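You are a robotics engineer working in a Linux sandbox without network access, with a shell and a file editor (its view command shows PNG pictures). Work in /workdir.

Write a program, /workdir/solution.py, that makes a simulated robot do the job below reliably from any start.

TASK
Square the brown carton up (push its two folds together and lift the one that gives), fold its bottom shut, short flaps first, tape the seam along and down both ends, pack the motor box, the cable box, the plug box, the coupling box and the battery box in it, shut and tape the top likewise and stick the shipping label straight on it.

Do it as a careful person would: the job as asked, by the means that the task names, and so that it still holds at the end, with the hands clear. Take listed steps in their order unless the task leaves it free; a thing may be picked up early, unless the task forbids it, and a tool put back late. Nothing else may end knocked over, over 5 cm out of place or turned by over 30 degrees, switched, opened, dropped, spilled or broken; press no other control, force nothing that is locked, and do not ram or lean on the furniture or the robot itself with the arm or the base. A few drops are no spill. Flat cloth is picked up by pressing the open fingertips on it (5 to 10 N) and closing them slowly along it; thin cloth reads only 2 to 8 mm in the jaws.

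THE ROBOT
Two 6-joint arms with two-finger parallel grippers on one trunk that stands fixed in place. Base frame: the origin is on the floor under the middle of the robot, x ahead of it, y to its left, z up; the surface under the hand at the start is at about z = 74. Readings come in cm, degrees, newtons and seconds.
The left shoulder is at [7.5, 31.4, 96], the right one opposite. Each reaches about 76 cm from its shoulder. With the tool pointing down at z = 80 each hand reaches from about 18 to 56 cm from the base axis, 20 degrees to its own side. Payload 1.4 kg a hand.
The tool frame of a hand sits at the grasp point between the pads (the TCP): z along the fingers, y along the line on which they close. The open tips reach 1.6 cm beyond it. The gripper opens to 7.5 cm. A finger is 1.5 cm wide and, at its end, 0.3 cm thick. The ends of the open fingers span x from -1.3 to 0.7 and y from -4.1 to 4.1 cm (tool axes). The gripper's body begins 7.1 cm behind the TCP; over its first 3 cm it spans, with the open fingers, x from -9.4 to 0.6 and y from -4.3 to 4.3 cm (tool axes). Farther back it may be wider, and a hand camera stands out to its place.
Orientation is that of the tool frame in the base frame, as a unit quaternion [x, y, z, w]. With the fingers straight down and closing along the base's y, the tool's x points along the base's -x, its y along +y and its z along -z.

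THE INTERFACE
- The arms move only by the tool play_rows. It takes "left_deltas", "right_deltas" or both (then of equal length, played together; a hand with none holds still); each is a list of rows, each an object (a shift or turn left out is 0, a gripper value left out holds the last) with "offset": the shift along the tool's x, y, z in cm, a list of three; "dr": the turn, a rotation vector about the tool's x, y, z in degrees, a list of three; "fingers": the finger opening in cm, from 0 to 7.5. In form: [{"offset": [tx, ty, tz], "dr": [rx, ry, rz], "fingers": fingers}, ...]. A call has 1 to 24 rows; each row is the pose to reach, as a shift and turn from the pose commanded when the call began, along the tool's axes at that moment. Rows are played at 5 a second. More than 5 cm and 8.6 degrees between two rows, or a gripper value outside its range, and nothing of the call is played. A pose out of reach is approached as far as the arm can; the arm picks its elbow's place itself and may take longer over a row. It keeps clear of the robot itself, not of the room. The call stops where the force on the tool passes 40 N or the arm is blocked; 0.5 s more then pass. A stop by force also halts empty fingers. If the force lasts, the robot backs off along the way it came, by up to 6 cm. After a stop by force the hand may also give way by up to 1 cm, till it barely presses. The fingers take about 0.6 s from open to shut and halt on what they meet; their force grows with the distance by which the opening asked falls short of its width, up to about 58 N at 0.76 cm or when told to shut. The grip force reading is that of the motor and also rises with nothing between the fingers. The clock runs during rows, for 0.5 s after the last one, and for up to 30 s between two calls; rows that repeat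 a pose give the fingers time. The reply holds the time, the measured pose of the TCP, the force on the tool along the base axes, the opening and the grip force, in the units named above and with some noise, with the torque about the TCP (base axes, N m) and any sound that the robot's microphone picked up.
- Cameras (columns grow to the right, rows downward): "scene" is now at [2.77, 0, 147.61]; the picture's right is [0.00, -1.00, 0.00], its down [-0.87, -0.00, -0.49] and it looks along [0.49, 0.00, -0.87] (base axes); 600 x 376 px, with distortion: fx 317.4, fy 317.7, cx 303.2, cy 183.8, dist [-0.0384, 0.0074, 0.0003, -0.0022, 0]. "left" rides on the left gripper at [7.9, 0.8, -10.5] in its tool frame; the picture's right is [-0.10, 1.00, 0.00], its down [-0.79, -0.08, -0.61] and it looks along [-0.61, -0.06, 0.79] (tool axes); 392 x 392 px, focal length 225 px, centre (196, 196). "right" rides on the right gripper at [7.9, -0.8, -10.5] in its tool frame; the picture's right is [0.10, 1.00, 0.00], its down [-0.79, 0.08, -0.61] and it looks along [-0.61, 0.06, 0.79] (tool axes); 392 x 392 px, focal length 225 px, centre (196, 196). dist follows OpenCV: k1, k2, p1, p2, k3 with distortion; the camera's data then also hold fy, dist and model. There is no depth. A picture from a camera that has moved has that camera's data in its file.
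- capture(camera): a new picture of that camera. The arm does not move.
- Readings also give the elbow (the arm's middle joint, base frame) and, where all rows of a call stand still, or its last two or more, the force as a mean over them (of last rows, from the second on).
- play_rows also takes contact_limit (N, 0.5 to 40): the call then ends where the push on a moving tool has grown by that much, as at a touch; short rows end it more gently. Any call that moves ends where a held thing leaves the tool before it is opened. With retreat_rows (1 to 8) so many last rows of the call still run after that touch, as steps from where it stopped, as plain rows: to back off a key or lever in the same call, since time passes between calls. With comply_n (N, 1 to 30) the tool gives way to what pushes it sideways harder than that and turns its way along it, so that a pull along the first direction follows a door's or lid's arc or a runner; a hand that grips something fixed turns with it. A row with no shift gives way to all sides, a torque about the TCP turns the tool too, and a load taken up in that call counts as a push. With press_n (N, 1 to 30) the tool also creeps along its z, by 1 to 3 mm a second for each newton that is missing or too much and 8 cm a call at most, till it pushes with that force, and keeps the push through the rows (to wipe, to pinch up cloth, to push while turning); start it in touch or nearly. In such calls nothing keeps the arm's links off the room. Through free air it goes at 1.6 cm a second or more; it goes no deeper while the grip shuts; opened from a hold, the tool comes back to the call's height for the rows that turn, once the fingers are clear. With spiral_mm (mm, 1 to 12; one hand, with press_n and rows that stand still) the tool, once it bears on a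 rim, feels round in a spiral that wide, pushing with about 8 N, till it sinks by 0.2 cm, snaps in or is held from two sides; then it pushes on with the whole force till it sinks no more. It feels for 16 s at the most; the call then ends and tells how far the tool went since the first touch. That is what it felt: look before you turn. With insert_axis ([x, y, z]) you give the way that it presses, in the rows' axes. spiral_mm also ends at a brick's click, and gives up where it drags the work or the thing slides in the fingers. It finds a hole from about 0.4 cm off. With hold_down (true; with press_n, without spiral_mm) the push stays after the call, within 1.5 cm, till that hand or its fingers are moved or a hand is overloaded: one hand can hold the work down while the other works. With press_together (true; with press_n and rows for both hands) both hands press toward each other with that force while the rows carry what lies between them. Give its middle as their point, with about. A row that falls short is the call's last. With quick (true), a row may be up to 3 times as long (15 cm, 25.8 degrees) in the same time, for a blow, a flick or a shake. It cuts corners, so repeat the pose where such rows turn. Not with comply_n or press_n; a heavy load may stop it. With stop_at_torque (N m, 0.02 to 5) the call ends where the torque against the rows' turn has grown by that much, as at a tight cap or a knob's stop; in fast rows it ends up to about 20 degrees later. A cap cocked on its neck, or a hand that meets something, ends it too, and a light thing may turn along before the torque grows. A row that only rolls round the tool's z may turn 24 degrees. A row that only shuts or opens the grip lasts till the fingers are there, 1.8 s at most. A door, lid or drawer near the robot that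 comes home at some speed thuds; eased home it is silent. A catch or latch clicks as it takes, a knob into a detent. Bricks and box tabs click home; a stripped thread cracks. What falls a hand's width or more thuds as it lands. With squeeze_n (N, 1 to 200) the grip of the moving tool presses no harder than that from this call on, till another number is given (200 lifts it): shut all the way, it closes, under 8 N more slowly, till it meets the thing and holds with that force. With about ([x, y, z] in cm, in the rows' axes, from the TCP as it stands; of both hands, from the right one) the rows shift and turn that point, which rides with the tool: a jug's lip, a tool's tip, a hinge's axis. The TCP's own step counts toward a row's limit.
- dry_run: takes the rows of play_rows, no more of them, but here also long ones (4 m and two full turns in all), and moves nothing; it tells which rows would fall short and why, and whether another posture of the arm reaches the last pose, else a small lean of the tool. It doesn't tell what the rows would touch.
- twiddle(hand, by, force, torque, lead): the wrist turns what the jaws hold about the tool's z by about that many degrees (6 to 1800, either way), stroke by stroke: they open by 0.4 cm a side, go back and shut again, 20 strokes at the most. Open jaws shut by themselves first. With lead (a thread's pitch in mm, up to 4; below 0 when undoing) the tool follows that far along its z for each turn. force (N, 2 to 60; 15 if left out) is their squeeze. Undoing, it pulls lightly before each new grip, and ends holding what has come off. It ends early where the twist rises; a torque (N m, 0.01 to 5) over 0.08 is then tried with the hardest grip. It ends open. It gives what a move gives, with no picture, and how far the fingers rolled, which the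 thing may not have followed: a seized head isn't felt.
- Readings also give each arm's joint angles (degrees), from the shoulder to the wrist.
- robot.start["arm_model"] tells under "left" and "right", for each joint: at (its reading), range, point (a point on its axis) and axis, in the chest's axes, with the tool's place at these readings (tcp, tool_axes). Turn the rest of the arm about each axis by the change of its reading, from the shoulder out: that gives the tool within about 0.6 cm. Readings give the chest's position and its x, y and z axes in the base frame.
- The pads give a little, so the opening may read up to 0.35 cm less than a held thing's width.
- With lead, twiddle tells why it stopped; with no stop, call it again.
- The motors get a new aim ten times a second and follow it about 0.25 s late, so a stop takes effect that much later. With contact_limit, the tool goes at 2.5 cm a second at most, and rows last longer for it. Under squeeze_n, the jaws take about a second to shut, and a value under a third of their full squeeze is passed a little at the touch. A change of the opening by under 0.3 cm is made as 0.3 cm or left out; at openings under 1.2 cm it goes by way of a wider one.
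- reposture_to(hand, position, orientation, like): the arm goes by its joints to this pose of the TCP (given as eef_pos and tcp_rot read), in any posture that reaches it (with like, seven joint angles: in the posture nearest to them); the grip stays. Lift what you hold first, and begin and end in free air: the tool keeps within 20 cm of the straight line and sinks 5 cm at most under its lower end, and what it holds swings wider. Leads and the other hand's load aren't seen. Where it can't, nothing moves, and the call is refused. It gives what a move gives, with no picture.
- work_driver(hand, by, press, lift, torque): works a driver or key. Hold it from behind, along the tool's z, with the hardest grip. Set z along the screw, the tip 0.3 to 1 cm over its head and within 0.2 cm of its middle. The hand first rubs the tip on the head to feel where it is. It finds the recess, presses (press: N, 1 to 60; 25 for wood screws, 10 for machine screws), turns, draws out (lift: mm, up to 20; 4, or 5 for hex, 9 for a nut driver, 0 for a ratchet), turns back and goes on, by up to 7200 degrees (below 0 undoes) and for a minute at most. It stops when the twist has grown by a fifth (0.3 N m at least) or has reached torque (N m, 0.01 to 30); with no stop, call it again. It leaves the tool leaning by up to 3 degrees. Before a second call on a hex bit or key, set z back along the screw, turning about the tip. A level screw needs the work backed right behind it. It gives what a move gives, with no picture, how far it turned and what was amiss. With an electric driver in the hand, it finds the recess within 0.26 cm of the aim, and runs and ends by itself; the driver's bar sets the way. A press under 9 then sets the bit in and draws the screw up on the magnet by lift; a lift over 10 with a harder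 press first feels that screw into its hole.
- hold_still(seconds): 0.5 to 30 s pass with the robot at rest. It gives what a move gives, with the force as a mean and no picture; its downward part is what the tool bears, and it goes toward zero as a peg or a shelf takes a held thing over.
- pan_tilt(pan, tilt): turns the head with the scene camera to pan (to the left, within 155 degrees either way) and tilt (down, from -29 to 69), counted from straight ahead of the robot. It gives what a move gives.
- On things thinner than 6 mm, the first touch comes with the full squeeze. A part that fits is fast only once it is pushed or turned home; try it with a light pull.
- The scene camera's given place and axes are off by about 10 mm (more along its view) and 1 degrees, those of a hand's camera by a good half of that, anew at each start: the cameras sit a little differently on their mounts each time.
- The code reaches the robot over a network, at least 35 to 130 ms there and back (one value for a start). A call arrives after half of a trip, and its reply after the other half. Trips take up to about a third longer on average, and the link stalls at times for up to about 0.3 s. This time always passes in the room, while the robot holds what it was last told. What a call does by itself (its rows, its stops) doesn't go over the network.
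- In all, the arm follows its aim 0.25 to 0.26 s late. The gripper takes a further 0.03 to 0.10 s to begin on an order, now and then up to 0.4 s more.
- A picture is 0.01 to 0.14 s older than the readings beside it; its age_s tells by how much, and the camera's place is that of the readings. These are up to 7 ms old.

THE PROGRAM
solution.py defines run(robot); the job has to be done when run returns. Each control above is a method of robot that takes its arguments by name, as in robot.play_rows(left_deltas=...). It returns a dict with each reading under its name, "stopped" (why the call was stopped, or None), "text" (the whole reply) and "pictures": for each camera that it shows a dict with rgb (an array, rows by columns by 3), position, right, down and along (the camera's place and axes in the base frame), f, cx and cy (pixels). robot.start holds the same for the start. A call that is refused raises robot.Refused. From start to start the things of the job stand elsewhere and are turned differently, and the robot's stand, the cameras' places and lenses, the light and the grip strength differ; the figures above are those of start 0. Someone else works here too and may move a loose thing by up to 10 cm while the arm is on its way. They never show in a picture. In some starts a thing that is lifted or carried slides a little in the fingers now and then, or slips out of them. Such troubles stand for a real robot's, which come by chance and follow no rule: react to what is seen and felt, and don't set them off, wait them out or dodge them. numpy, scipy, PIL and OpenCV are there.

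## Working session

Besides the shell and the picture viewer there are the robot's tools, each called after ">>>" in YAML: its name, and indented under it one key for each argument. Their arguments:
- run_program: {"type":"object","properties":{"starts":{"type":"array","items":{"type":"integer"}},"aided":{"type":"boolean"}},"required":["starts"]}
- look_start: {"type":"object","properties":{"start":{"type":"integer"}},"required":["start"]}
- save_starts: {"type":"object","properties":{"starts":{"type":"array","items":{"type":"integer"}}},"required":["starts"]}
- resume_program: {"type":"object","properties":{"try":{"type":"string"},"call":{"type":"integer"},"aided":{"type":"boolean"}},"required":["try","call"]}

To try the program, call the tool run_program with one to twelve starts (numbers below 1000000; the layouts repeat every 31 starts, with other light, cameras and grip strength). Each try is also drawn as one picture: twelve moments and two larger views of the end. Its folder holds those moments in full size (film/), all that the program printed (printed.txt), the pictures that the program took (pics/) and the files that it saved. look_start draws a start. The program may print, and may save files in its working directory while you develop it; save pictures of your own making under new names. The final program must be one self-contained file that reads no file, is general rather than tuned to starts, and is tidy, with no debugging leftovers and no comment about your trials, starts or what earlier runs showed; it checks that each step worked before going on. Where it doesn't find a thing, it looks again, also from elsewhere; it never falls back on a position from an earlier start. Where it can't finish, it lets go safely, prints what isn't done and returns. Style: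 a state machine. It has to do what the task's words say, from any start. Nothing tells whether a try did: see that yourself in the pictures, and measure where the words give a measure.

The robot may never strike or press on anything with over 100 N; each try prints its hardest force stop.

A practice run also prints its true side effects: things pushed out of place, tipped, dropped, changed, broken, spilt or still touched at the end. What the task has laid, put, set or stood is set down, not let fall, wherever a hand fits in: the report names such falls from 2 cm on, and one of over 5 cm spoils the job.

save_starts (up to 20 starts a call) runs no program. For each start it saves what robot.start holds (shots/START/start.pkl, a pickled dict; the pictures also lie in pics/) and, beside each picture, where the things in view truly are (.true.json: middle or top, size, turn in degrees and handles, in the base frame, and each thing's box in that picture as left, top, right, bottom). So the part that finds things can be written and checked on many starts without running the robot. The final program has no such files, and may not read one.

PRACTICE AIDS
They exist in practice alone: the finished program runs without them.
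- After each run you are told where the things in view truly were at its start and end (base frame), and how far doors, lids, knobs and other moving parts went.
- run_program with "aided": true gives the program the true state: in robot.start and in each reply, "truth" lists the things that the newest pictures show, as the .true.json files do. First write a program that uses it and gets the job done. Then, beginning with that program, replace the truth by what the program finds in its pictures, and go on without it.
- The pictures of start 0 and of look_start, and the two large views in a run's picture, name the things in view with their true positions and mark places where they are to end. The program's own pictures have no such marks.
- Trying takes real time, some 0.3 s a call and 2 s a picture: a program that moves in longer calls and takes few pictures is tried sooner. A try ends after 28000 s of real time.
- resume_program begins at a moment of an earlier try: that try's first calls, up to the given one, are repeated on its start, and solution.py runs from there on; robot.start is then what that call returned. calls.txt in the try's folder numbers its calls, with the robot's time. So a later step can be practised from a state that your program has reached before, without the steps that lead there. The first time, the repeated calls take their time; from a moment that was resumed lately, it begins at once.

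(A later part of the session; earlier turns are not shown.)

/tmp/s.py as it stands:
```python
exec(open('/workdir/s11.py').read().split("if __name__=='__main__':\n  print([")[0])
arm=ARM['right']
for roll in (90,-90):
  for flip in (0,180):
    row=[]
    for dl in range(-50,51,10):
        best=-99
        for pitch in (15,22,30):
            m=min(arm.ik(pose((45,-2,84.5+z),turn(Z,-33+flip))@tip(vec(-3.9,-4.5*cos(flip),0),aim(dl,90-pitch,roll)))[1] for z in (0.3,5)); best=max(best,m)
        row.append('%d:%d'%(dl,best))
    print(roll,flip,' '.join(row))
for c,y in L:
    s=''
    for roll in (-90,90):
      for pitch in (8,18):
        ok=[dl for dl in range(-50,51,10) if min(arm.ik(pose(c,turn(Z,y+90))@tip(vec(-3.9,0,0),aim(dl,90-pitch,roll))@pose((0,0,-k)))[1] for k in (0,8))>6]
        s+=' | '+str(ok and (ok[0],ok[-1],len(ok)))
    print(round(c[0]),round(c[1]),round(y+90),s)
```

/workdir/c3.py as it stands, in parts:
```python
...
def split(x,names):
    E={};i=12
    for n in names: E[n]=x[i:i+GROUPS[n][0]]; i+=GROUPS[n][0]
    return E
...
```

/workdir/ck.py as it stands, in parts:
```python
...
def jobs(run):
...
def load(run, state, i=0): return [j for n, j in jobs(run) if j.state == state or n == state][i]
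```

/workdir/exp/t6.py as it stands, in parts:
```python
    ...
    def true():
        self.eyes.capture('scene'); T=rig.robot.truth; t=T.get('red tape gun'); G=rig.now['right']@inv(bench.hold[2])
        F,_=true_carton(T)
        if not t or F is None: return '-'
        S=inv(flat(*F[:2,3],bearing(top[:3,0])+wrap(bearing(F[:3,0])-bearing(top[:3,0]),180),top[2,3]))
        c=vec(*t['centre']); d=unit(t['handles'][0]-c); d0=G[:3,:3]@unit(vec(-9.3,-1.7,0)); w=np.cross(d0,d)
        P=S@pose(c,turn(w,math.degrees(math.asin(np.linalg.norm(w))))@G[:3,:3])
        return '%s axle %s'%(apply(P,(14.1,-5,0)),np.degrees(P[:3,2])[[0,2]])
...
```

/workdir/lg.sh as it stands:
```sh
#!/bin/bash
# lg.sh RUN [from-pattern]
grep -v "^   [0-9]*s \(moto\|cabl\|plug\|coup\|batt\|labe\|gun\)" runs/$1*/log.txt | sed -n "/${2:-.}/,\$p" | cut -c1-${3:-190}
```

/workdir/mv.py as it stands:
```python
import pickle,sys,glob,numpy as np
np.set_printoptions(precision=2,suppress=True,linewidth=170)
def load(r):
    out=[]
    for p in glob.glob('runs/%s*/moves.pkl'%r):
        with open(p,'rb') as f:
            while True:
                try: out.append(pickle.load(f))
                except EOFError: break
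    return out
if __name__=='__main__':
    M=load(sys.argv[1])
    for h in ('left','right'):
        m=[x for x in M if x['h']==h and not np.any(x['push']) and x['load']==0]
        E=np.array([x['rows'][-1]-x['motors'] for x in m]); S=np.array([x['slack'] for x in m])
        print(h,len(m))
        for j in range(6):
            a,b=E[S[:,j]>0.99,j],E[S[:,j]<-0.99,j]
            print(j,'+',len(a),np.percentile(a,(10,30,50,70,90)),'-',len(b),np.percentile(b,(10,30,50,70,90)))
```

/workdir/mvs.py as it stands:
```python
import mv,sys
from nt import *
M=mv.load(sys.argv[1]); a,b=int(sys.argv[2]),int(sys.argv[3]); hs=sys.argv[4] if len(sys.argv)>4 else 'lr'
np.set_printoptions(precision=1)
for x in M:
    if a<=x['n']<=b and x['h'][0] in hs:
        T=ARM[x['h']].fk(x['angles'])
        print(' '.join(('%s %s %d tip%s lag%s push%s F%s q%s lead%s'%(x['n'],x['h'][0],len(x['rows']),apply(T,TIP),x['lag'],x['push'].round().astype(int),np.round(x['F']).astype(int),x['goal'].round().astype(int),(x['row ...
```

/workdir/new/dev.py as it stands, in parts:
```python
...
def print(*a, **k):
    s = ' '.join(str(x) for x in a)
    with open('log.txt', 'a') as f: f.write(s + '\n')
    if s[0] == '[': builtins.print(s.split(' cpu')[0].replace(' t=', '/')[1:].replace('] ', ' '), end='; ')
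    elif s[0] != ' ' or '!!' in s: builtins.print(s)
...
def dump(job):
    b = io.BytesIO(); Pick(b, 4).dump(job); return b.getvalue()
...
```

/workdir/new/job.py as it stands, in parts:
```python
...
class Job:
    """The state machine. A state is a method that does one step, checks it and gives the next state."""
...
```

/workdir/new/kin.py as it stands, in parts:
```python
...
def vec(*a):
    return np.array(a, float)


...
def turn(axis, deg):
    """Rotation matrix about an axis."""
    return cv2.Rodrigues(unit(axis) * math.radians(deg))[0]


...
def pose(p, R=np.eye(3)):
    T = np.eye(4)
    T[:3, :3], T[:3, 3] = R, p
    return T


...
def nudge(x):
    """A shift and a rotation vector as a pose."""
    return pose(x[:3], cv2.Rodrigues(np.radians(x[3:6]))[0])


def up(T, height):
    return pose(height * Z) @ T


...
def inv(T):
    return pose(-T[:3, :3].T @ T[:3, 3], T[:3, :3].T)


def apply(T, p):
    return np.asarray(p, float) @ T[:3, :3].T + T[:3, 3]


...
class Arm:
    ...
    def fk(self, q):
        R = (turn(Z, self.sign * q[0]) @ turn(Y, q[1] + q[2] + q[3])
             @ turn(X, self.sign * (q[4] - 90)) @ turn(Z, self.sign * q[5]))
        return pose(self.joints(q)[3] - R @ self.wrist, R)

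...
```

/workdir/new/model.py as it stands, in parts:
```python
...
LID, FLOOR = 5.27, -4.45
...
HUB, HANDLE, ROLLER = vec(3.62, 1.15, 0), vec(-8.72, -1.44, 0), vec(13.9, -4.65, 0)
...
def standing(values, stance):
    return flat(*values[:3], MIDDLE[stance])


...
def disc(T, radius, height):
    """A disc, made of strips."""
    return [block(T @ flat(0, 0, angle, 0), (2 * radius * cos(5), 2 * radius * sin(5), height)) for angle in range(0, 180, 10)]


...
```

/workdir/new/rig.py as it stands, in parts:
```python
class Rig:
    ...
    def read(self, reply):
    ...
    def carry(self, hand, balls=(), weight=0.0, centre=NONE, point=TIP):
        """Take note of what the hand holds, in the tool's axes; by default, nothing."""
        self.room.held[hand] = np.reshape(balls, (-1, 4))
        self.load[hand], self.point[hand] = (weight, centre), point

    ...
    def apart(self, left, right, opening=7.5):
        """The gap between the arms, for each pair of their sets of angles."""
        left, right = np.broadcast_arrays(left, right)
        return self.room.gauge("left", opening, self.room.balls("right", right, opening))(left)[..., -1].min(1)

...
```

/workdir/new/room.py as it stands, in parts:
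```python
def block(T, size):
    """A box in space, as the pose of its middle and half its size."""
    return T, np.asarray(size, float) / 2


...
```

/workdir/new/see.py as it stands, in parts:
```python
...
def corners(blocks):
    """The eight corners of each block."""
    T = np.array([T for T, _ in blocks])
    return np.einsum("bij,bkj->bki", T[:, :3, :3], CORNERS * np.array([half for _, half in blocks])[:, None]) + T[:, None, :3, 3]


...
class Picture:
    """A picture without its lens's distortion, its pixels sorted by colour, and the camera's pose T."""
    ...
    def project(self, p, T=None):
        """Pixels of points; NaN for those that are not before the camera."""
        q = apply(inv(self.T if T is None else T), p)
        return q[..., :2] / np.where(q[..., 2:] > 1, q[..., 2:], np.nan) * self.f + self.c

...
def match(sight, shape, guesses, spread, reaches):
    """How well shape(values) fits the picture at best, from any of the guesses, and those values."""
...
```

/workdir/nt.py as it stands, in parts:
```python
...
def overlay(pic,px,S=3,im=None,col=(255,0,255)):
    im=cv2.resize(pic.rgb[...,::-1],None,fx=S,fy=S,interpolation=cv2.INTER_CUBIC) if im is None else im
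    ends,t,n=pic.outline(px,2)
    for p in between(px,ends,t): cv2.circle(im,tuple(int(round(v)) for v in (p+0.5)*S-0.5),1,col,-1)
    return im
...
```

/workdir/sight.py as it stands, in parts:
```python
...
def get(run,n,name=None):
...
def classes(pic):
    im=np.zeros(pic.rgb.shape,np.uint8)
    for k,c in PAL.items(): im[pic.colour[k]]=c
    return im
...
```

View /workdir/view/a.png

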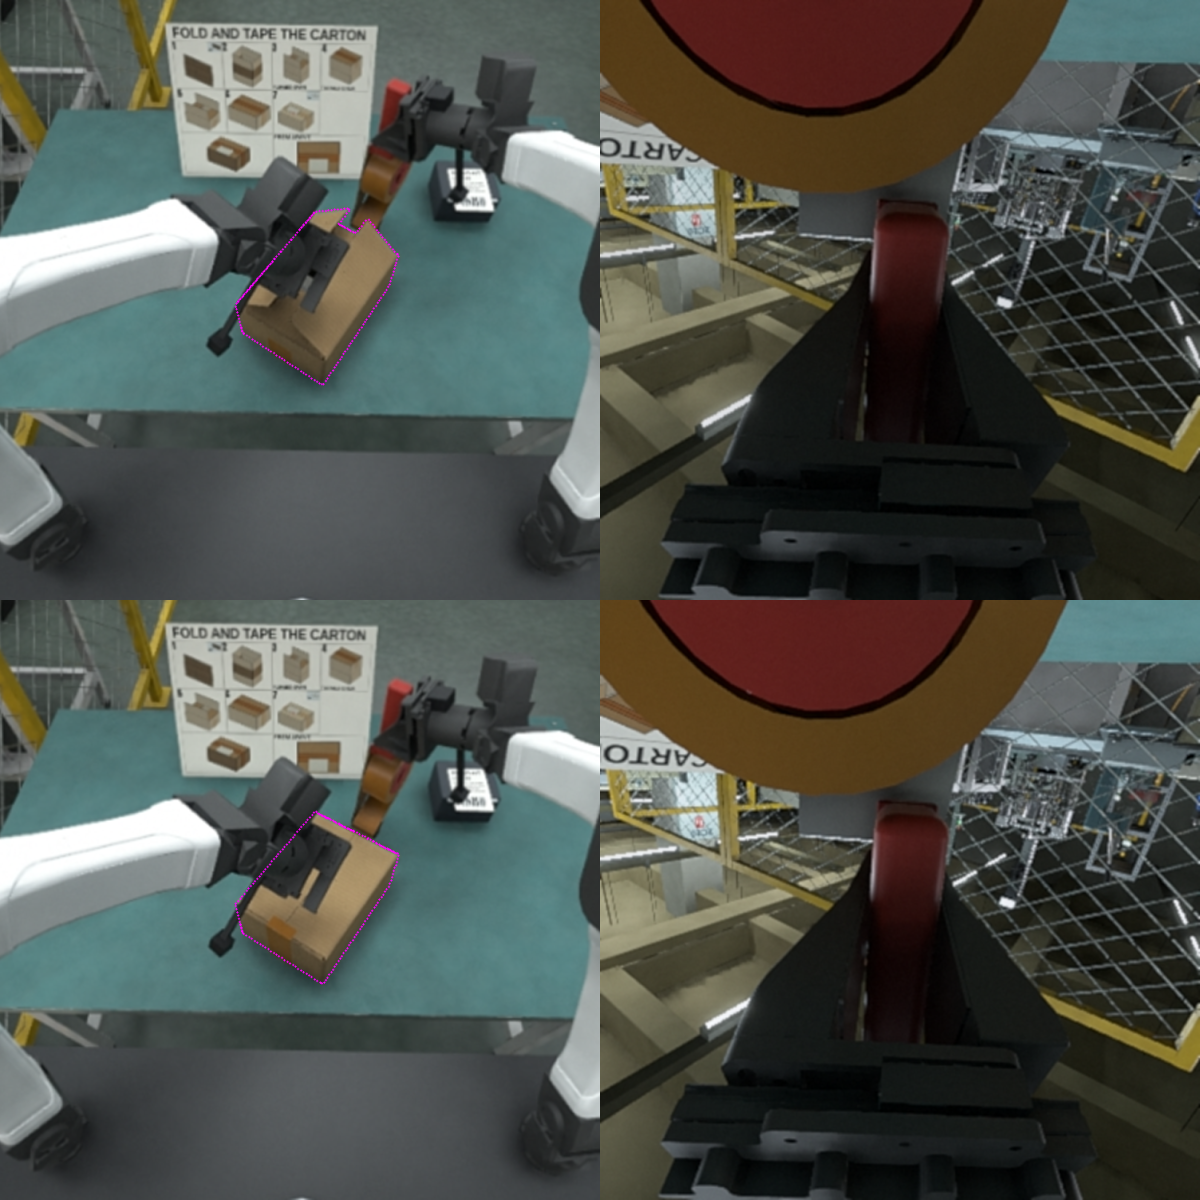

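```bash
cd /workdir && cat ck.py nt.py | head -60; sed -n 1,94p new/eyes.py
```

```text
"""load a checkpointed Job offline: job = load('095_start34', 'tape_bottom')"""
from nt import *
import io, glob
def jobs(run):
    class U(pickle.Unpickler):
        def persistent_load(s, k): return None if k == 'robot' else globals()[k]
    out = []
    with open(glob.glob('runs/%s*/log3.pkl' % run)[0], 'rb') as f:
        while True:
            try: k, n, data = pickle.load(f)
            except EOFError: return out
            out.append((n, U(io.BytesIO(data)).load()))
def load(run, state, i=0): return [j for n, j in jobs(run) if j.state == state or n == state][i]
import json, pickle, glob, time, warnings
for _f in ('kin','room','see','model','rig','eyes','bench','job'): exec(compile(open('/workdir/new/%s.py'%_f).read(),_f,'exec'))
np.set_printoptions(precision=2, suppress=True, linewidth=170)
def loadp(png):
    d=json.load(open(png[:-4]+'.json')); d['rgb']=cv2.imread(png)[...,::-1]
    first=png[:png.rindex('/')]+'/000_'+png.split('_')[-1]
    return Picture(d,None if first==png or not glob.glob(first) else TEAL(first))
import functools
TEAL=functools.cache(lambda f: loadp(f).teal)
def overlay(pic,px,S=3,im=None,col=(255,0,255)):
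    im=cv2.resize(pic.rgb[...,::-1],None,fx=S,fy=S,interpolation=cv2.INTER_CUBIC) if im is None else im
    ends,t,n=pic.outline(px,2)
    for p in between(px,ends,t): cv2.circle(im,tuple(int(round(v)) for v in (p+0.5)*S-0.5),1,col,-1)
    return im
_st=pickle.load(open('/workdir/shots/17/start.pkl','rb'))
ARM={h:Arm(_st['arm_model'][h],np.array(_st['chest position'])) for h in HANDS}


class Eyes:
    """Finds the things of the job by laying their outlines on the edges in pictures."""
    CARD = "brown tape"
    HEAD_TILT = 58
    FENCE = 12.5  # from the table's edge
    SLANT = 0.65  # the flat carton seems to slope away by so many degrees, its near edges being in shade

    # The joints' ranges for looking with a hand, and how far off its aim the target may lie: at ease, and failing that.
    VIEWING = (((-60, -35, 30, -30, 35, -100), (55, 60, 150, 80, 135, 100), 13), ((-50, -20, 30, -30, 12, -110), (50, 65, 140, 82, 120, 110), 21))

    def __init__(self, rig):
        self.rig = rig
        pics = {name: Picture(pic) for name, pic in rig.robot.start["pictures"].items()}
        self.teal = {name: pic.teal for name, pic in pics.items()}
        self.seat = {h: inv(rig.ideal[h].fk(rig.motors[h])) @ pics[h].T for h in HANDS}
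        self.mount = {name: np.eye(4) for name in ("scene",) + HANDS}
        self.size = {name: size for name, (size, _) in BOXES.items()}
        self.table = None

    def capture(self, name):
        """A picture with its camera's true pose; one from a hand also holds the joints' readings."""
        rig = self.rig
        pic = Picture(rig.robot.capture(camera=name)["pictures"][name], self.teal[name])
        if name in HANDS:
            q = rig.ideal[name].ik(pic.T @ inv(self.seat[name]))[0]
            pic.readings = q + rig.give(name, q)
            pic.hand = rig.arm[name].fk(pic.readings + rig.bias[name])
            pic.T = pic.hand @ self.seat[name]
        pic.T = pic.T @ self.mount[name]
        return pic

    def viewpoints(self, hand, target, count, face):
        """Joint angles, as unlike as may be, at which the hand's camera looks past the fingers at a target that faces this way."""
        rig = self.rig
        for low, high, cone in self.VIEWING:
            Q = rig.room.random.uniform(low, high, (150000, 6))
            _, tcp, R = rig.arm[hand].frames(Q)
            line = target - tcp - R @ self.seat[hand][:3, 3]
            way = np.linalg.norm(line, axis=1)
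            ahead = R @ self.seat[hand][:3, :3] @ unit((0, -0.3, 1))
            Q = Q[((ahead * line).sum(1) > cos(cone) * way) & (way > 26) & (way < 46) & (line @ face < -(0.45 + 0.15 * face[2]) * way)]
            Q = Q[rig.gauge(hand, 7.5, alone=False)(Q).min((1, 2)) > 3] if len(Q) else Q
            if len(Q) > 3 * count:
                break
        if not len(Q):
            return []
        chosen = [Q[np.argmin(np.abs(Q - np.median(Q, 0)).sum(1))]]
        while len(chosen) < count:
            chosen.append(Q[np.argmax(np.linalg.norm((Q[:, None] - chosen) * Room.WEIGHT ** 0.5, axis=2).min(1))])
        return chosen

    def views(self, hand, target, count, face=Z):
        """Pictures of the target from the hand's camera, each from elsewhere."""
        rig = self.rig
        ahead = self.viewpoints(hand, target, count, face)
        while ahead:
            rig.travel({hand: ahead.pop(int(np.argmin([np.abs(q - rig.goal[hand]).sum() for q in ahead])))}, {hand: 7.5})
            rig.wait(0.5)
            yield self.capture(hand)

    def calibrate(self):
        """Measure how the cameras sit and how far the joints lie from their readings, on views of the flat carton. Gives its values."""
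        rig = self.rig
        self.mount["scene"] = np.eye(4)
        rig.read(rig.robot.pan_tilt(pan=0, tilt=self.HEAD_TILT))
        rig.wait(0.5)
        before = self.capture("scene")
        place = self.flat_carton(before)
        if place is None:
            raise Trouble("the flat carton is not to be seen")
        self.surroundings(before)
        pics = []
        for h in HANDS:
            pics += [(h, pic) for pic in self.views(h, vec(*place[:2], TABLE), 7)]
            rig.park(h)
        after = self.capture("scene")
        again = self.flat_carton(after)
        if again is None or np.abs(again - place).max() > 1.2:
            raise Trouble("the carton was moved while it was measured")
        return self.reconcile(place, after, pics)

    def reconcile(self, place, scene, pics):
        """Fit the carton's place and slant, the head camera's error, and each arm's joint errors, foot and camera mount."""
        rig = self.rig

        def arms(x):
            return {h: (v[:6], rig.shift(h, v[:6]) + v[6:9], nudge(v[9:])) for h, v in zip(HANDS, x[12:].reshape(2, 15))}

        def draw(x):
            points = apply(pose((*x[:2], TABLE)) @ nudge(vec(0, 0, *x[3:6], 0)) @ pose((0, 0, -TABLE)), corners(lying_blocks((0, 0, x[2], 2))))
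            errors, px = arms(x), [scene.project(points, scene.T @ nudge(x[6:12]))]
            for h, pic in pics:
```

```bash
cd /workdir && cat > gunsight.py <<'EOF'
from ck import *
import mv, re, sys
from sight import get, classes
def cases(run):
    d=glob.glob('runs/%s*'%run)[0]; L=open(d+'/log.txt').read().split('\n'); M=mv.load(run); J=jobs(run); out=[]
    for i,l in enumerate(L):
        m=re.match(r'\s+(\d+) held gun \[(.*?)\] \[(.*?)\]',l)
        if not m: continue
        n=int(m[1]); j=[j for c,j in J if c<n][-1]
        D=pose(vec(*map(float,m[2].split())),Rot.from_rotvec(np.radians(vec(*map(float,m[3].split())))).as_matrix())
        grip=j.TAPING_GRIP@inv(D)
        a=[x for x in M if x['h']=='right' and x['n']<n][-1]['angles']
        G=j.rig.arm['right'].fk(a)@inv(grip)
        res=next((x.strip() for x in L[i+1:] if 'taped' in x or 'Could' in x),'')
        pic,R=get(run,n-1,'carton')
        top=up(standing(R[-1][5],R[-1][4]),LID)
        out.append((n,j,G,pic,top,res))
    return out
def parts(G): return disc(G@pose(HUB),5.33,4.8)
if __name__=='__main__':
    ims=[]
    for run in sys.argv[1:]:
        for n,j,G,pic,top,res in cases(run):
            S=4; im=overlay(pic,pic.project(corners(parts(G))),S)
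            overlay(pic,pic.project(corners([block(G@pose(HANDLE),(12.4,2.05,2.6))])),S,im,(0,255,0))
            overlay(pic,pic.project(corners(disc(G@pose(ROLLER),1.15,5.2))),S,im,(255,255,0))
            c=pic.project(apply(G,HUB)).astype(int); sl=np.s_[max(c[1]-50,0)*S:(c[1]+50)*S,(c[0]-38)*S:(c[0]+37)*S]
            im=cv2.resize(im[sl],(300,400)); cv2.putText(im,'%s %d'%(run[-2:],n),(5,20),0,0.6,(0,255,255),2); ims.append(im)
            print(run,n,res[:70])
    while len(ims)%4: ims.append(ims[0]*0)
    cv2.imwrite('view/a.png',np.vstack([np.hstack(ims[i:i+4]) for i in range(0,len(ims),4)]))
EOF
python3 gunsight.py 143_start76 143_start75 143_start74
```

```text
143_start76 229 261 taped [50. 51. 52. 52. 52. 16.  0. -1. -0.  0.  1.]
143_start76 292 322 taped [49. 51. 51. 52. 53. 53. 52. 51. 51. 50. 51.]
143_start76 560 593 taped [10. -1. -0. -0. -1.  1.  1. -1. -0.  0.  0.]
143_start76 615 646 taped [42. 46. 47. 48. 50. 51. 19. -1. -1.  0.  1.]
143_start75 209 240 taped [54. 56. 57. 58. 59. 60. 58. 59. 57. 58. 58.]
143_start75 450 481 taped [50. 52. 54. 55. 56. 57. 58. 57. 59. 57. 56.]
143_start74 241 272 taped [54. 56. 57. 57. 59. 59. 58. 58. 59. 58. 58.]
143_start74 327 358 taped [52. 55. 55. 57. 57. 57. 59. 58. 59. 59. 60.]
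143_start74 585 618 taped [48. 51. 53. 54. 54. 57. 58. 57. 59. 59. 57.]
```

View /workdir/view/a.png

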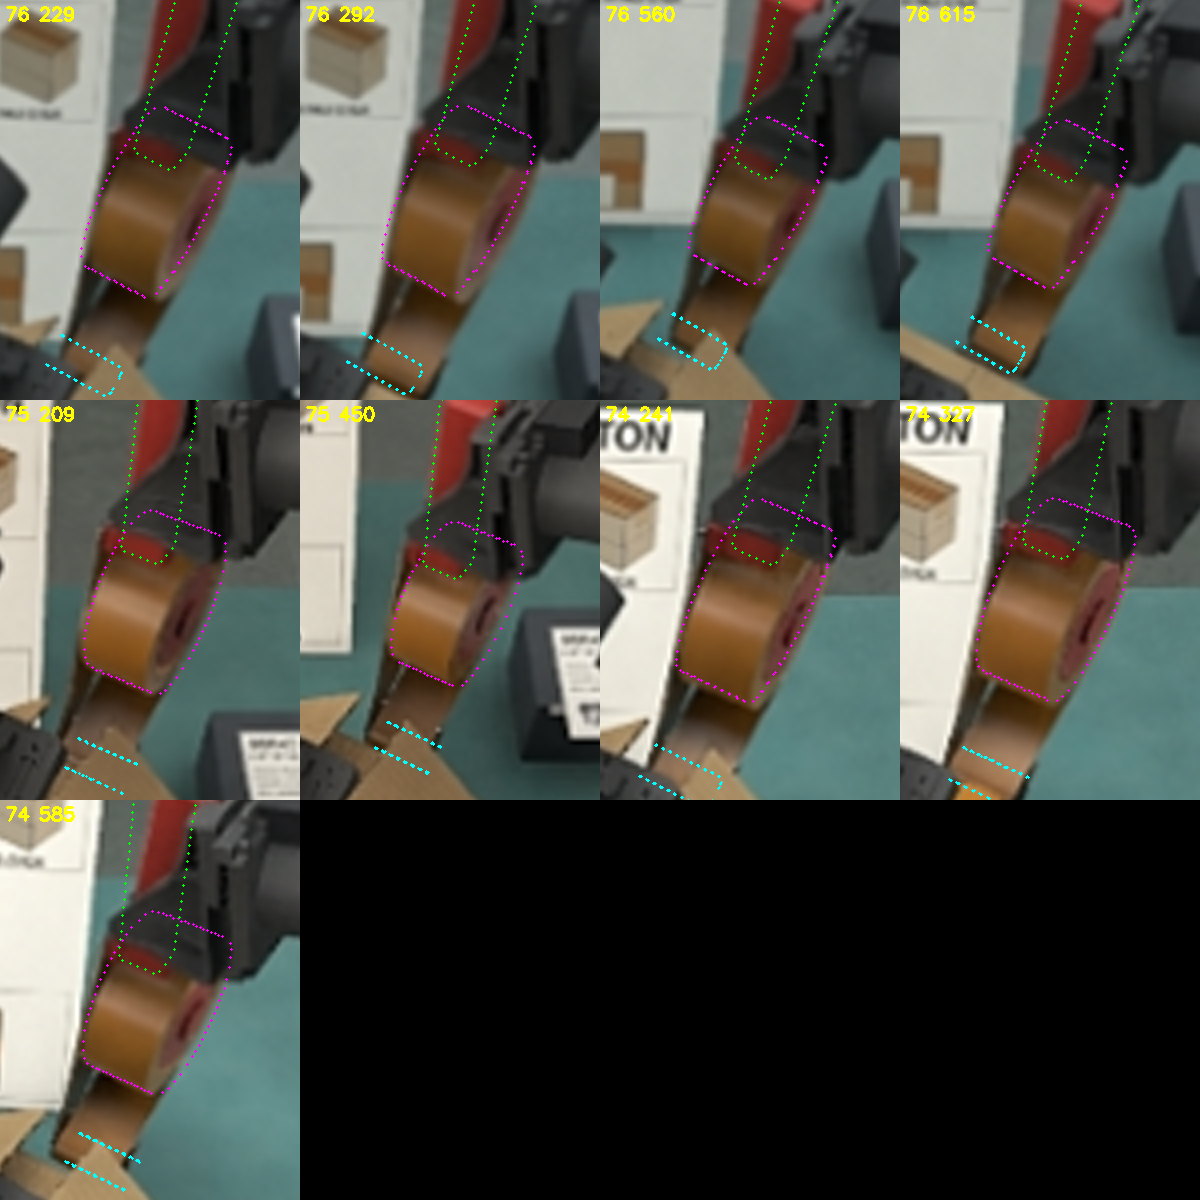

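```bash
cd /workdir && cat > gunsight2.py <<'EOF'
from gunsight import *
import pickle
C=[]
for d in sorted(glob.glob('runs/143_*')+glob.glob('runs/138_*')+glob.glob('runs/136_*')):
    run=d[5:]
    try: cs=cases(run)
    except Exception as e: print(run,e); continue
    for n,j,G,pic,top,res in cs: C.append((run,n,G,pic,top,res))
pickle.dump([(r,n,G,{k:v for k,v in pic.__dict__.items()},top,res) for r,n,G,pic,top,res in C],open('/tmp/guns.pkl','wb'))
ims=[];seen=set()
for run,n,G,pic,top,res in C:
    if run in seen or len(seen)>=12: continue
    seen.add(run)
    c=pic.project(apply(G,HUB)).astype(int); sl=np.s_[max(c[1]-70,0):c[1]+50,c[0]-30:c[0]+30]
    for im in (pic.rgb[...,::-1],classes(pic)): ims.append(cv2.resize(im[sl],(150,300),interpolation=0))
cv2.imwrite('view/a.png',np.vstack([np.hstack(ims[i:i+8]) for i in range(0,len(ims),8)]))
print(len(C))
EOF
python3 gunsight2.py
```

```text
53
```

View /workdir/view/a.png

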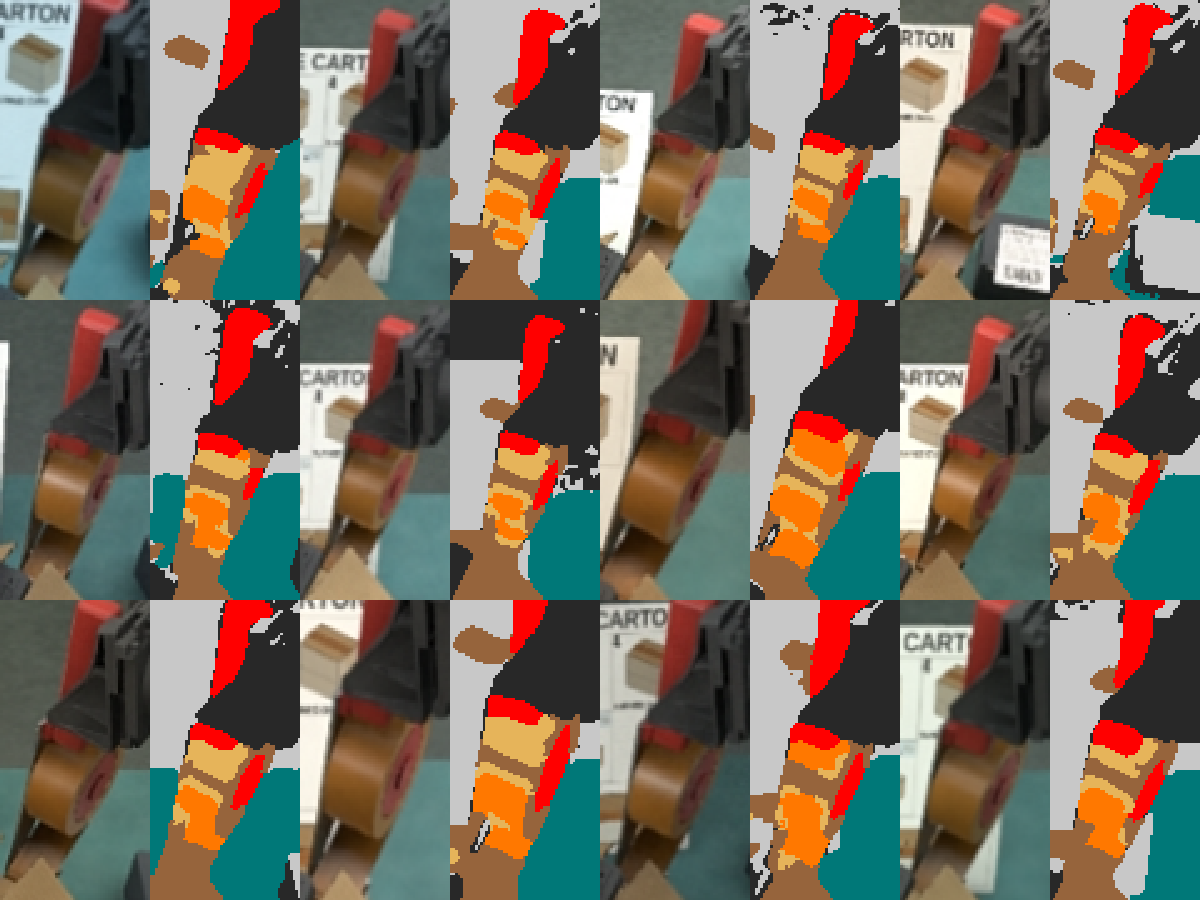

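```bash
cd /workdir && cat > gunsight3.py <<'EOF'
from nt import *
import pickle
C=[]
for r,n,G,d,top,res in pickle.load(open('/tmp/guns.pkl','rb')):
    pic=Picture.__new__(Picture); pic.__dict__.update(d); C.append((r,n,G,pic,top,res))
GP=Job.TAPING_GRIP[:3,3]
def shape(G): return [block(G@pose(HANDLE),(12.4,2.05,2.6)), block(G@pose((10.8,-2.6,0),turn(Z,-33)),(7,1.5,4.8))]+disc(G@pose(HUB),5.33,4.8)
def moved(G,v): return G@pose(GP)@nudge(v)@pose(-GP)
ims=[];last=None
for r,n,G,pic,top,res in C:
    s,v=match((pic,"red orange tape brown","table grey dark"),lambda v:shape(moved(G,v)),[np.zeros(6)],(0.3,0.3,0.7,1,3,1),(7,5,4,3,2,2))
    H=moved(G,v); e=(apply(inv(top),apply(H,ROLLER))-apply(inv(top),apply(G,ROLLER)))
    t=[float(x) for x in res[res.index('[')+1:-1].split()] if '[' in res else [0]
    if r!=last: print(); print(r[:3],r[-2:],end=': ')
    last=r
    print('e%.1f t%.1f q%.2f%s'%(e[1],v[4],s,'' if min(t)>12 else ' FAIL'),end=' | ')
    if len(ims)<8 and r[:3]=='143' and r[-2:] in ('76','74','75'):
            G=H;S=4; im=overlay(pic,pic.project(corners(shape(G))),S)
            c=pic.project(apply(G,HUB)).astype(int); sl=np.s_[max(c[1]-60,0)*S:(c[1]+40)*S,(c[0]-38)*S:(c[0]+37)*S]
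            im=cv2.resize(im[sl],(300,400)); cv2.putText(im,'%s %d'%(r[-2:],n),(5,20),0,0.6,(0,255,255),2); ims.append(im)
cv2.imwrite('view/a.png',np.vstack([np.hstack(ims[i:i+4]) for i in range(0,len(ims),4)]))
EOF
python3 gunsight3.py
```

```text
136 35: e0.2 t0.4 q0.45 | e0.3 t1.1 q0.46 | 
136 36: e-0.0 t-1.1 q0.43 | e0.3 t1.2 q0.39 | 
136 37: e-0.9 t-3.4 q0.46 FAIL | e-0.7 t-2.0 q0.49 | e0.7 t3.4 q0.46 | 
136 38: e0.7 t1.8 q0.45 | 
136 39: e0.4 t1.3 q0.50 | e0.9 t3.1 q0.49 | 
136 40: e0.6 t1.7 q0.46 | 
136 43: e1.2 t3.9 q0.44 | e0.5 t1.3 q0.45 | 
138 62: e0.2 t0.5 q0.45 | e0.4 t2.3 q0.41 | 
138 63: e0.7 t1.5 q0.45 | e-1.0 t-6.5 q0.45 FAIL | e0.5 t1.0 q0.45 | 
138 64: e0.1 t0.0 q0.39 | e0.3 t1.0 q0.37 | 
138 65: e0.4 t0.0 q0.38 | e0.6 t1.2 q0.48 | 
138 67: e0.4 t0.6 q0.44 FAIL | e-0.3 t-2.8 q0.41 FAIL | 
138 68: e-1.1 t-4.1 q0.45 | e0.7 t3.6 q0.46 | 
138 69: e0.7 t1.4 q0.43 | e0.5 t1.2 q0.45 | 
138 70: e0.2 t-1.6 q0.46 | e0.4 t-0.8 q0.48 | 
138 78: e0.1 t-2.0 q0.36 FAIL | 
143 71: e0.8 t0.9 q0.48 | e1.1 t2.8 q0.40 | 
143 72: e-0.3 t-2.8 q0.43 | e-0.0 t-0.5 q0.38 | 
143 73: e0.0 t-1.3 q0.38 | e-0.1 t-1.4 q0.47 | 
143 74: e-0.8 t-3.9 q0.47 | e0.1 t0.2 q0.48 | e0.9 t4.0 q0.46 | 
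143 75: e0.7 t1.9 q0.46 | e0.6 t1.4 q0.45 | 
143 76: e-1.2 t-4.5 q0.51 FAIL | e-1.3 t-5.0 q0.52 | e-1.0 t-4.1 q0.51 FAIL | e-1.1 t-4.5 q0.51 FAIL | 
143 77: e-0.7 t-4.9 q0.48 FAIL | e0.3 t-0.8 q0.54 | e0.7 t1.4 q0.43 | 
143 79: e-0.0 t-1.1 q0.50 | e0.1 t-0.2 q0.52 | 
143 80: e0.8 t0.9 q0.50 | e0.9 t2.1 q0.44 | 
```

View /workdir/view/a.png

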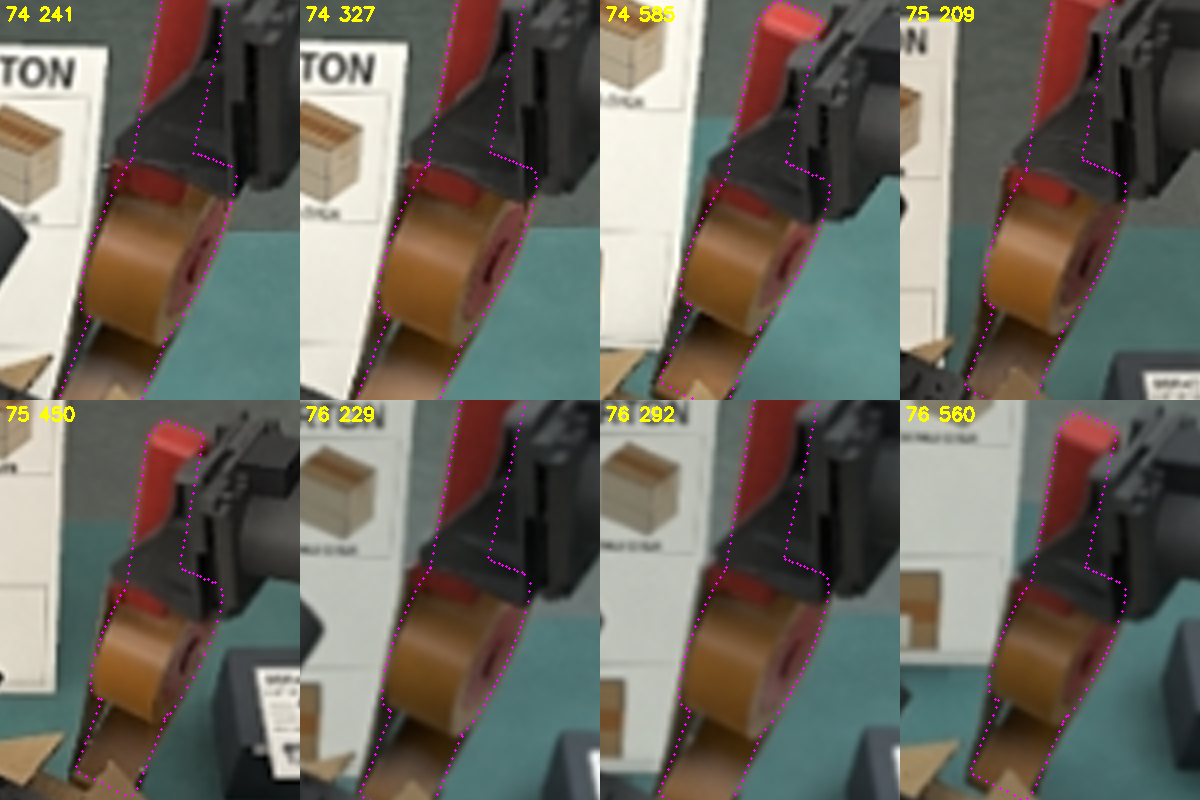

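```bash
cd /workdir && cat >> gunsight3.py <<'EOF'
import re
print()
rows=[]
for r,n,G,pic,top,res in C:
    s,v=match((pic,"red orange tape brown","table grey dark"),lambda v:shape(moved(G,v)),[np.zeros(6)],(0.3,0.3,0.7,1,3,1),(7,5,4,3,2,2))
    l=[l for l in open(glob.glob('runs/%s/log.txt'%r)[0]) if re.match(r'\s+%d held gun'%n,l)][0]
    m=re.match(r'\s+(\d+) held gun \[(.*?)\] \[(.*?)\] q(.*)',l)
    rows.append([*map(float,m[2].split()),*map(float,m[3].split()),float(m[4]),*v])
R=np.array(rows); print(R.mean(0)); print(R.std(0)); print(np.corrcoef(R[:,4],R[:,11])[0,1]); 
print(R[np.argsort(R[:,11])][::3][:,[0,2,4,6,7,8,9,11]])
EOF
python3 gunsight3.py | tail -23
```

```text
143 79: e-0.0 t-1.1 q0.50 | e0.1 t-0.2 q0.52 | 
143 80: e0.8 t0.9 q0.50 | e0.9 t2.1 q0.44 | 
[ 0.08 -0.04  0.37  0.2  -1.37 -0.14  0.9  -0.05 -0.01 -0.23 -0.04 -0.2  -0.19]
[0.23 0.08 0.37 0.33 2.6  0.26 0.04 0.18 0.14 0.32 0.26 2.53 0.33]
0.8618546506516118
[[-0.   -0.4  -7.9   0.88  0.06 -0.17 -1.14 -6.52]
 [-0.1  -0.2  -5.7   0.87  0.07 -0.12 -0.38 -4.5 ]
 [ 0.   -0.2  -5.5   0.89  0.   -0.04 -0.35 -4.1 ]
 [ 0.2   0.3  -1.4   0.88 -0.05  0.   -0.65 -2.82]
 [ 0.    0.1  -2.8   0.85 -0.03 -0.05 -0.77 -2.02]
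 [ 0.    0.   -5.3   0.91 -0.1   0.01 -0.51 -1.32]
 [-0.1   0.4  -1.6   0.91  0.04 -0.08 -0.62 -0.81]
 [ 0.1   0.3  -1.    0.94 -0.04  0.02 -0.22 -0.21]
 [ 0.    0.2  -1.2   0.9   0.06 -0.11 -0.03  0.2 ]
 [ 0.7   0.7  -1.7   0.92  0.79 -0.63 -0.19  0.58]
 [-0.    0.5  -0.1   0.86 -0.17  0.09 -0.03  0.97]
 [-0.    0.5   0.8   0.88 -0.08  0.03 -0.12  1.16]
 [ 0.1   0.3   0.6   0.9  -0.   -0.07  0.04  1.27]
 [-0.2   0.7   0.    0.97  0.01 -0.06 -0.27  1.39]
 [ 0.1   0.3   1.2   0.91 -0.13  0.05  0.    1.74]
 [ 0.2   0.9  -0.3   0.92  0.11 -0.16 -0.23  2.08]
 [ 0.1   0.5   2.2   0.92 -0.06  0.06  0.11  3.09]
 [ 0.2   0.8  -2.5   0.94 -0.13  0.08  0.08  3.87]]
```

```bash
cd /workdir && cat exp/t1.py; python3 - <<'EOF'
import json,glob
f=glob.glob('/workdir/shots/17/pics/*scene*.true.json')[0]
for t in json.load(open(f)) if isinstance(json.load(open(f)),list) else json.load(open(f))['things']:
    if 'gun' in t['name']: print(t)
EOF
./lg.sh 143_start77 "\] tape_bottom" | head -32 | cut -c1-150; python3 mvs.py 143_start77 200 210 | cut -c1-150;  python3 mvs.py 143_start77 244 252 | cut -c1-150
```

```text
def patch(job):
    e=job.eyes
    if not hasattr(e,'teal'): e.teal={n:Picture(job.rig.robot.capture(camera=n)['pictures'][n]).teal for n in ('scene','left','right')}
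    globals()['JOB']=job
_follow=Rig.follow
def follow(g,paths,**k):
    b=JOB.bench
    if k.get('deg')!=3: return _follow(g,paths,**k)
    for T,F in zip(paths['right'],k['push']['right']) if SPLIT else [(None,None)]:
        pass
        _follow(g,{'right':[T]},step=1,deg=3,push={'right':[F]}) if SPLIT else _follow(g,paths,**k)
        JOB.eyes.capture('scene'); t=g.robot.truth.get('red tape gun'); S=inv(up(b.frame(),LID)); G=g.now['right']@inv(b.hold[2]); s=''
        if t:
            c=vec(*t['centre']); d=unit(t['handles'][0]-c); d0=G[:3,:3]@unit(vec(-9.3,-1.7,0)); w=np.cross(d0,d)
            P=S@pose(c,turn(w,math.degrees(math.asin(np.linalg.norm(w))))@G[:3,:3]); s='true %s %.0f'%(apply(P,(14.1,-5,0)),math.degrees(math.atan2(-P[2,0],-P[0,0])))
        t=g.robot.truth.get('brown carton inside')
        print('  ',g.robot.n,'aim',apply(S,apply(g.aimed('right'),g.point['right'])),S[:3,:3]@g.push['right'],'read',apply(S@G,ROLLER),s,'F',(S[:3,:3]@g.robot.last['right_force']).round(),g.robot.last.get("heard"),t and (t['top'],t['yaw']))
Rig.follow=follow
SPLIT=False
{'name': 'red tape gun', 'centre': [40.4, -35.6, 76.9], 'size': [30.7, 12.5, 5.8], 'yaw': 10.0, 'tilt': 0, 'foot_top_z': [74.0, 79.8], 'handles': [[31.5, -38.9, 76.9]], 'box': [441, 239, 502, 354]}
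[195 t=362] tape_bottom cpu20
   197s carton [ 45  -2 -32  93  54  94  58  85]  q0.82
   198s carton [ 45  -2 -32  93  54  94  59  85]  q0.82
   200H gun(46 -49 35) q0.91
   !! call 206 stopped: stopped in row 24 (right hand): the arm was blocked; the commanded pose is now the measured one
Could not tape the bottom: a move was cut short (stopped in row 24 (right hand): the arm was blocked; the commanded pose is now the measured one).
[229 t=422] tape_bottom cpu22
   230s carton [ 45  -2 -32  93  54  94  59  85]  q0.82
   231 taped [ 0. -0.  1. -0. -0.  0.  4. -1. -1. -0. -1.]
   232s carton [ 45  -2 -32  93  53  95  59  85]  q0.81
   233s carton [ 45  -2 -32  93  54  95  59  85]  q0.82
   235H gun(47 -50 35) q0.91
   244 held gun [-0.1 -0.1 -0.2] [ 0.2 -5.9  0.2] q0.90
   !! call 250 short {'left': (array([42., 11.,  0., 96., 38., 98., 10.]), array([38.5,  2.6, 98.4]))}
Could not tape the bottom: a move was cut short (out of reach).
[270 t=496] tape_bottom cpu26
   271s carton [ 45  -2 -31  93  88  90  96  90]  q0.76
   272 taped [ 1.  1.  1. -1. -0. 46. 59. 59. 60. 62. 63.]
   273s carton [ 45  -2 -31  93  88  90  97  90]  q0.76
   274s carton [ 45  -2 -31  93  89  90  99  90]  q0.76
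   276H gun(47 -50 35) q0.90
   286s carton [ 45  -2 -32  93  88  90  99  90]  q0.76
   287 held gun [-0.1 -0.   0.4] [ 0.5 -1.6 -0.1] q0.91
   319s carton [ 46  -3 -29  93  89  90  72  90]  q0.80
   320 taped [58. 59. 61. 61. 60. 59. 59. 61. 60. 62. 60.]
   323 taped [69. 68. 67.]
   327 taped [24. 24. 26.]
[328 t=612] turn_upright cpu32
   331s carton [ 46  -3 -29  93  89  90  72  90]  q0.80
   346s carton [ 42   1 -32  88   2   2   2   1]  q0.94
[347 t=664] pack cpu34
   348s carton [ 42   1 -32  88   2   2   2   2]  q0.93
201 r 3 tip[40.8 -53. 77.7] lag[-0.2 0.1 -0.2] push[0 0 0] F[-6 4 1] q[-45 39 100 38 75 100] lead[1 1 -1 -1 -1 1]
202 r 2 tip[41.1 -53. 77.7] lag[0.1 -0. -0.1] push[0 0 0] F[-6 4 2] q[-45 39 100 38 75 100] lead[1 1 -1 -1 -1 1]
203 r 4 tip[42. -52.6 74.2] lag[0.2 -0.1 0. ] push[0 0 0] F[0 -1 4] q[-44 45 101 32 75 102] lead[1 1 1 -1 0 1]
204 r 6 tip[42.1 -52.5 74.1] lag[0.3 -0. -0. ] push[0 0 0] F[-1 -1 4] q[-44 45 101 32 75 102] lead[0 1 1 -1 0 1]
205 r 6 tip[41.6 -52.8 79.3] lag[0.1 0.1 0.2] push[0 0 0] F[0 2 -9] q[-44 38 99 40 75 101] lead[0 -3 -2 1 -5 0]
207 l 2 tip[39.3 1.5 101.1] lag[-0.1 -0. -0.1] push[0 0 0] F[0 1 0] q[42 12 85 48 96 9] lead[0 0 0 0 0 0]
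208 l 3 tip[39.4 1.4 103.5] lag[0.1 -0.1 0.4] push[0 0 0] F[-5 6 -4] q[42 13 80 53 96 9] lead[0 2 -2 2 0 0]
209 r 1 tip[63.5 -30.1 107.3] lag[0. -0. 0.1] push[0 0 0] F[0 0 -5] q[-8 25 73 22 68 13] lead[0 -2 -2 -4 -1 1]
210 l 18 tip[23.6 50.8 93.7] lag[-0. -0.2 -0.1] push[0 0 0] F[6 2 2] q[-50 0 110 60 90 0] lead[-1 -1 0 1 -1 -1]
245 l 10 tip[39.4 2. 93.2] lag[0. 0.3 0. ] push[ 0 0 -14] F[0 0 19] q[42 13 103 30 96 9] lead[0 4 4 7 -1 0]
246 r 3 tip[60.1 -7.7 105.1] lag[-0.3 0.1 -0.8] push[0 0 0] F[8 1 -4] q[11 29 73 17 47 -23] lead[0 -4 -1 -2 0 -2]
247 r 9 tip[58.7 -6.6 110.2] lag[0. 0.5 0.5] push[-6 4 1] F[-5 -8 -9] q[13 27 68 24 49 -22] lead[3 0 -2 6 -8 9]
248 r 8 tip[56.4 -5.4 113.1] lag[-0.4 0.6 0.1] push[0 0 0] F[12 2 3] q[15 23 67 28 52 -23] lead[0 -4 1 -6 0 -2]
249 r 15 tip[46.2 0.7 112.4] lag[-0.7 0.5 -0.2] push[-1 1 -8] F[6 2 6] q[30 4 92 16 67 -20] lead[0 0 2 2 1 1]
251 l 2 tip[39.3 1.7 97.2] lag[-0.1 0.2 -0.1] push[0 0 0] F[0 1 -2] q[42 11 95 38 96 8] lead[0 0 0 0 0 0]
252 l 3 tip[38.2 2.8 100. ] lag[0.1 -0. 1.6] push[0 0 0] F[3 -4 2] q[42 8 97 41 96 8] lead[0 0 2 0 0 0]
```

```bash
cd /workdir && grep -n "^206\|^250" runs/143_start77/calls.txt | cut -c1-300; ls runs/143_start77 | head -20; cat > /tmp/ap.py <<'EOF'
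import sys; sys.path.insert(0,'/workdir')
from ck import *
import mv
for d in sorted(glob.glob('runs/143_*')+glob.glob('runs/138_*')):
    run=d[5:]; M=mv.load(run); J=jobs(run)
    if len(J)<14: continue
    j=J[-1][1]; j.rig.carry('right'); j.rig.carry('left'); out=[]
    for a,b in zip(M,M[1:]):
        if a['h']=='right' and a['load']>4 and len(a['rows'])>=13 and abs(a['push'][2]+8)<0.1 and a['goal'][0]<40:
            rows=b['rows'] if b['h']=='left' and len(b['rows'])>8 else None
            if rows is None:
                top=None; rows=np.array([[42,11,96,38,98,10.]])+j.rig.bias['left']; out.append('X')
            out.append('%.1f'%j.rig.apart(rows,a['rows'][-1]).min())
    print(run,*out)
EOF
python3 /tmp/ap.py; sed -n 1,75p new/room.py
```

```text
206:206 386.3 s play_rows
250:250 459.2 s play_rows
calls.txt
film
film.png
log.txt
log3.pkl
moves.pkl
pics
printed.txt
sights.pkl
solution.py
138_start62 -0.3 -0.1
138_start63 0.0 -0.7 -0.1
138_start64 -0.3 -0.2
138_start65 -0.3 -0.2
138_start67
138_start68 -0.4 -0.2
138_start69 -0.3 -0.3
138_start70 -0.4 -0.3
138_start78
143_start66
143_start71 -0.2 -0.2
143_start72 -0.3 -0.4
143_start73 -0.2 -0.4
143_start74 -0.3 -0.3 -0.0
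143_start75 -0.2 -0.1
143_start76 -0.3 -0.3 -0.6 -0.5
143_start77 X 0.1 -0.2 -0.0
143_start79 -0.3 -0.4
143_start80 -0.4 -0.3
143_start81


def block(T, size):
    """A box in space, as the pose of its middle and half its size."""
    return T, np.asarray(size, float) / 2


def distances(points, blocks):
    """The distance from each point to each block, below 0 inside."""
    T = np.array([T for T, _ in blocks])
    axes, middles = T[:, :3, :3].transpose(2, 1, 0), np.einsum("bi,bij->jb", T[:, :3, 3], T[:, :3, :3])
    p = np.reshape(points, (-1, 3))
    x, y, z = (np.abs(p @ axes[i] - middles[i]) - np.array([half[i] for _, half in blocks]) for i in range(3))
    outside = np.sqrt(np.maximum(x, 0) ** 2 + np.maximum(y, 0) ** 2 + np.maximum(z, 0) ** 2)
    return (outside + np.minimum(np.maximum(np.maximum(x, y), z), 0)).reshape(*np.shape(points)[:-1], -1)


def leeway(balls, blocks):
    """The least gap between balls (x, y, z, radius) and blocks."""
    return (distances(balls[:, :3], blocks) - balls[:, 3:]).min()


def placed(T, balls, swell=0.0):
    return np.column_stack([apply(T, balls[:, :3]), balls[:, 3] + swell])


def hand_balls(opening):
    """Balls (x, y, z, radius; tool axes) that cover the fingers, the gripper's body and the camera."""
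    w = opening / 2
    fingers = [(-0.3, w + 0.1, 1.1, 0.55), (-0.6, w + 0.3, -0.2, 0.9), (-1.5, w + 0.4, -2.2, 1.4), (-3.0, w + 0.2, -4.9, 2.2),
               (-1.7, 2.0, -9.1, 2.7), (-7.1, 2.0, -9.1, 2.7)]
    return np.array([(x, s * y, z, r) for x, y, z, r in fingers for s in (1, -1)]
                    + [(-4.4, 0, -12.5, 3.3), (-4.4, 0, -16.6, 3.8), (3.2, 0, -12.3, 1.8), (8.1, 0, -11.2, 2.7)])


class Room:
    """What the arms must keep clear of, as blocks, and ways around it."""
    LINKS = [(0, 0.45, 4.5), (0, 0.7, 4.5), (0, 0.95, 5.5), (1, 0.2, 6.0), (1, 0.45, 5.0), (1, 0.7, 4.5), (1, 1.0, 4.5), (2, 0.5, 3.5),
             (3, 0.5, 3.3), (3, 1.0, 3.7)]
    WEIGHT = vec(1, 1, 0.8, 0.45, 0.4, 0.25)
    MARGIN = 4.0

    def __init__(self, arms):
        self.arm = arms
        self.things = {"table": [block(pose((60, 0, TABLE - 10)), (200, 240, 20))],
                       "trunk": [block(pose((4, 0, 86)), (26, 86, 6)), block(pose((2, 0, 79)), (22, 86, 10)), block(pose((-5, 0, 120)), (10, 10, 70))]}
        self.held = {h: np.zeros((0, 4)) for h in HANDS}
        self.random = np.random.default_rng(0)

    def balls(self, hand, Q, opening):
        points, tcp, R = self.arm[hand].frames(np.atleast_2d(Q))
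        own = np.vstack([hand_balls(opening), self.held[hand]])
        links = np.stack([points[:, i] * (1 - t) + points[:, i + 1] * t for i, t, _ in self.LINKS], 1)
        return (np.concatenate([tcp[:, None] + np.einsum("nij,sj->nsi", R, own[:, :3]), links], 1),
                np.concatenate([own[:, 3], [r for _, _, r in self.LINKS]]))

    def blocks(self, skip=()):
        return [b for name, parts in self.things.items() if name not in skip for b in parts]

    def gauge(self, hand, opening, other=None, skip=()):
        """A function that gives, for many sets of angles, the gap from each ball to each thing and to the arm's own upper part.

        other holds the balls of the other arm."""
        blocks, links = self.blocks(skip), len(self.LINKS)

        def gaps(Q):
            centres, radii = self.balls(hand, Q, opening)
            upper = np.concatenate([centres[:, -links:2 - links], np.tile(self.arm[hand].base, (len(centres), 1, 1))], 1)
            own = np.linalg.norm(centres[:, :, None] - upper[:, None], axis=-1).min(-1, keepdims=True) - 7.5
            own[:, -links:] = 99
            d = np.concatenate([distances(centres, blocks), own], -1)
            if other is not None:
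                apart = np.linalg.norm(centres[:, :, None] - other[0][:, None], axis=-1) - other[1]
                d = np.concatenate([d, apart.min(-1, keepdims=True)], -1)
            return d - radii[:, None]
```

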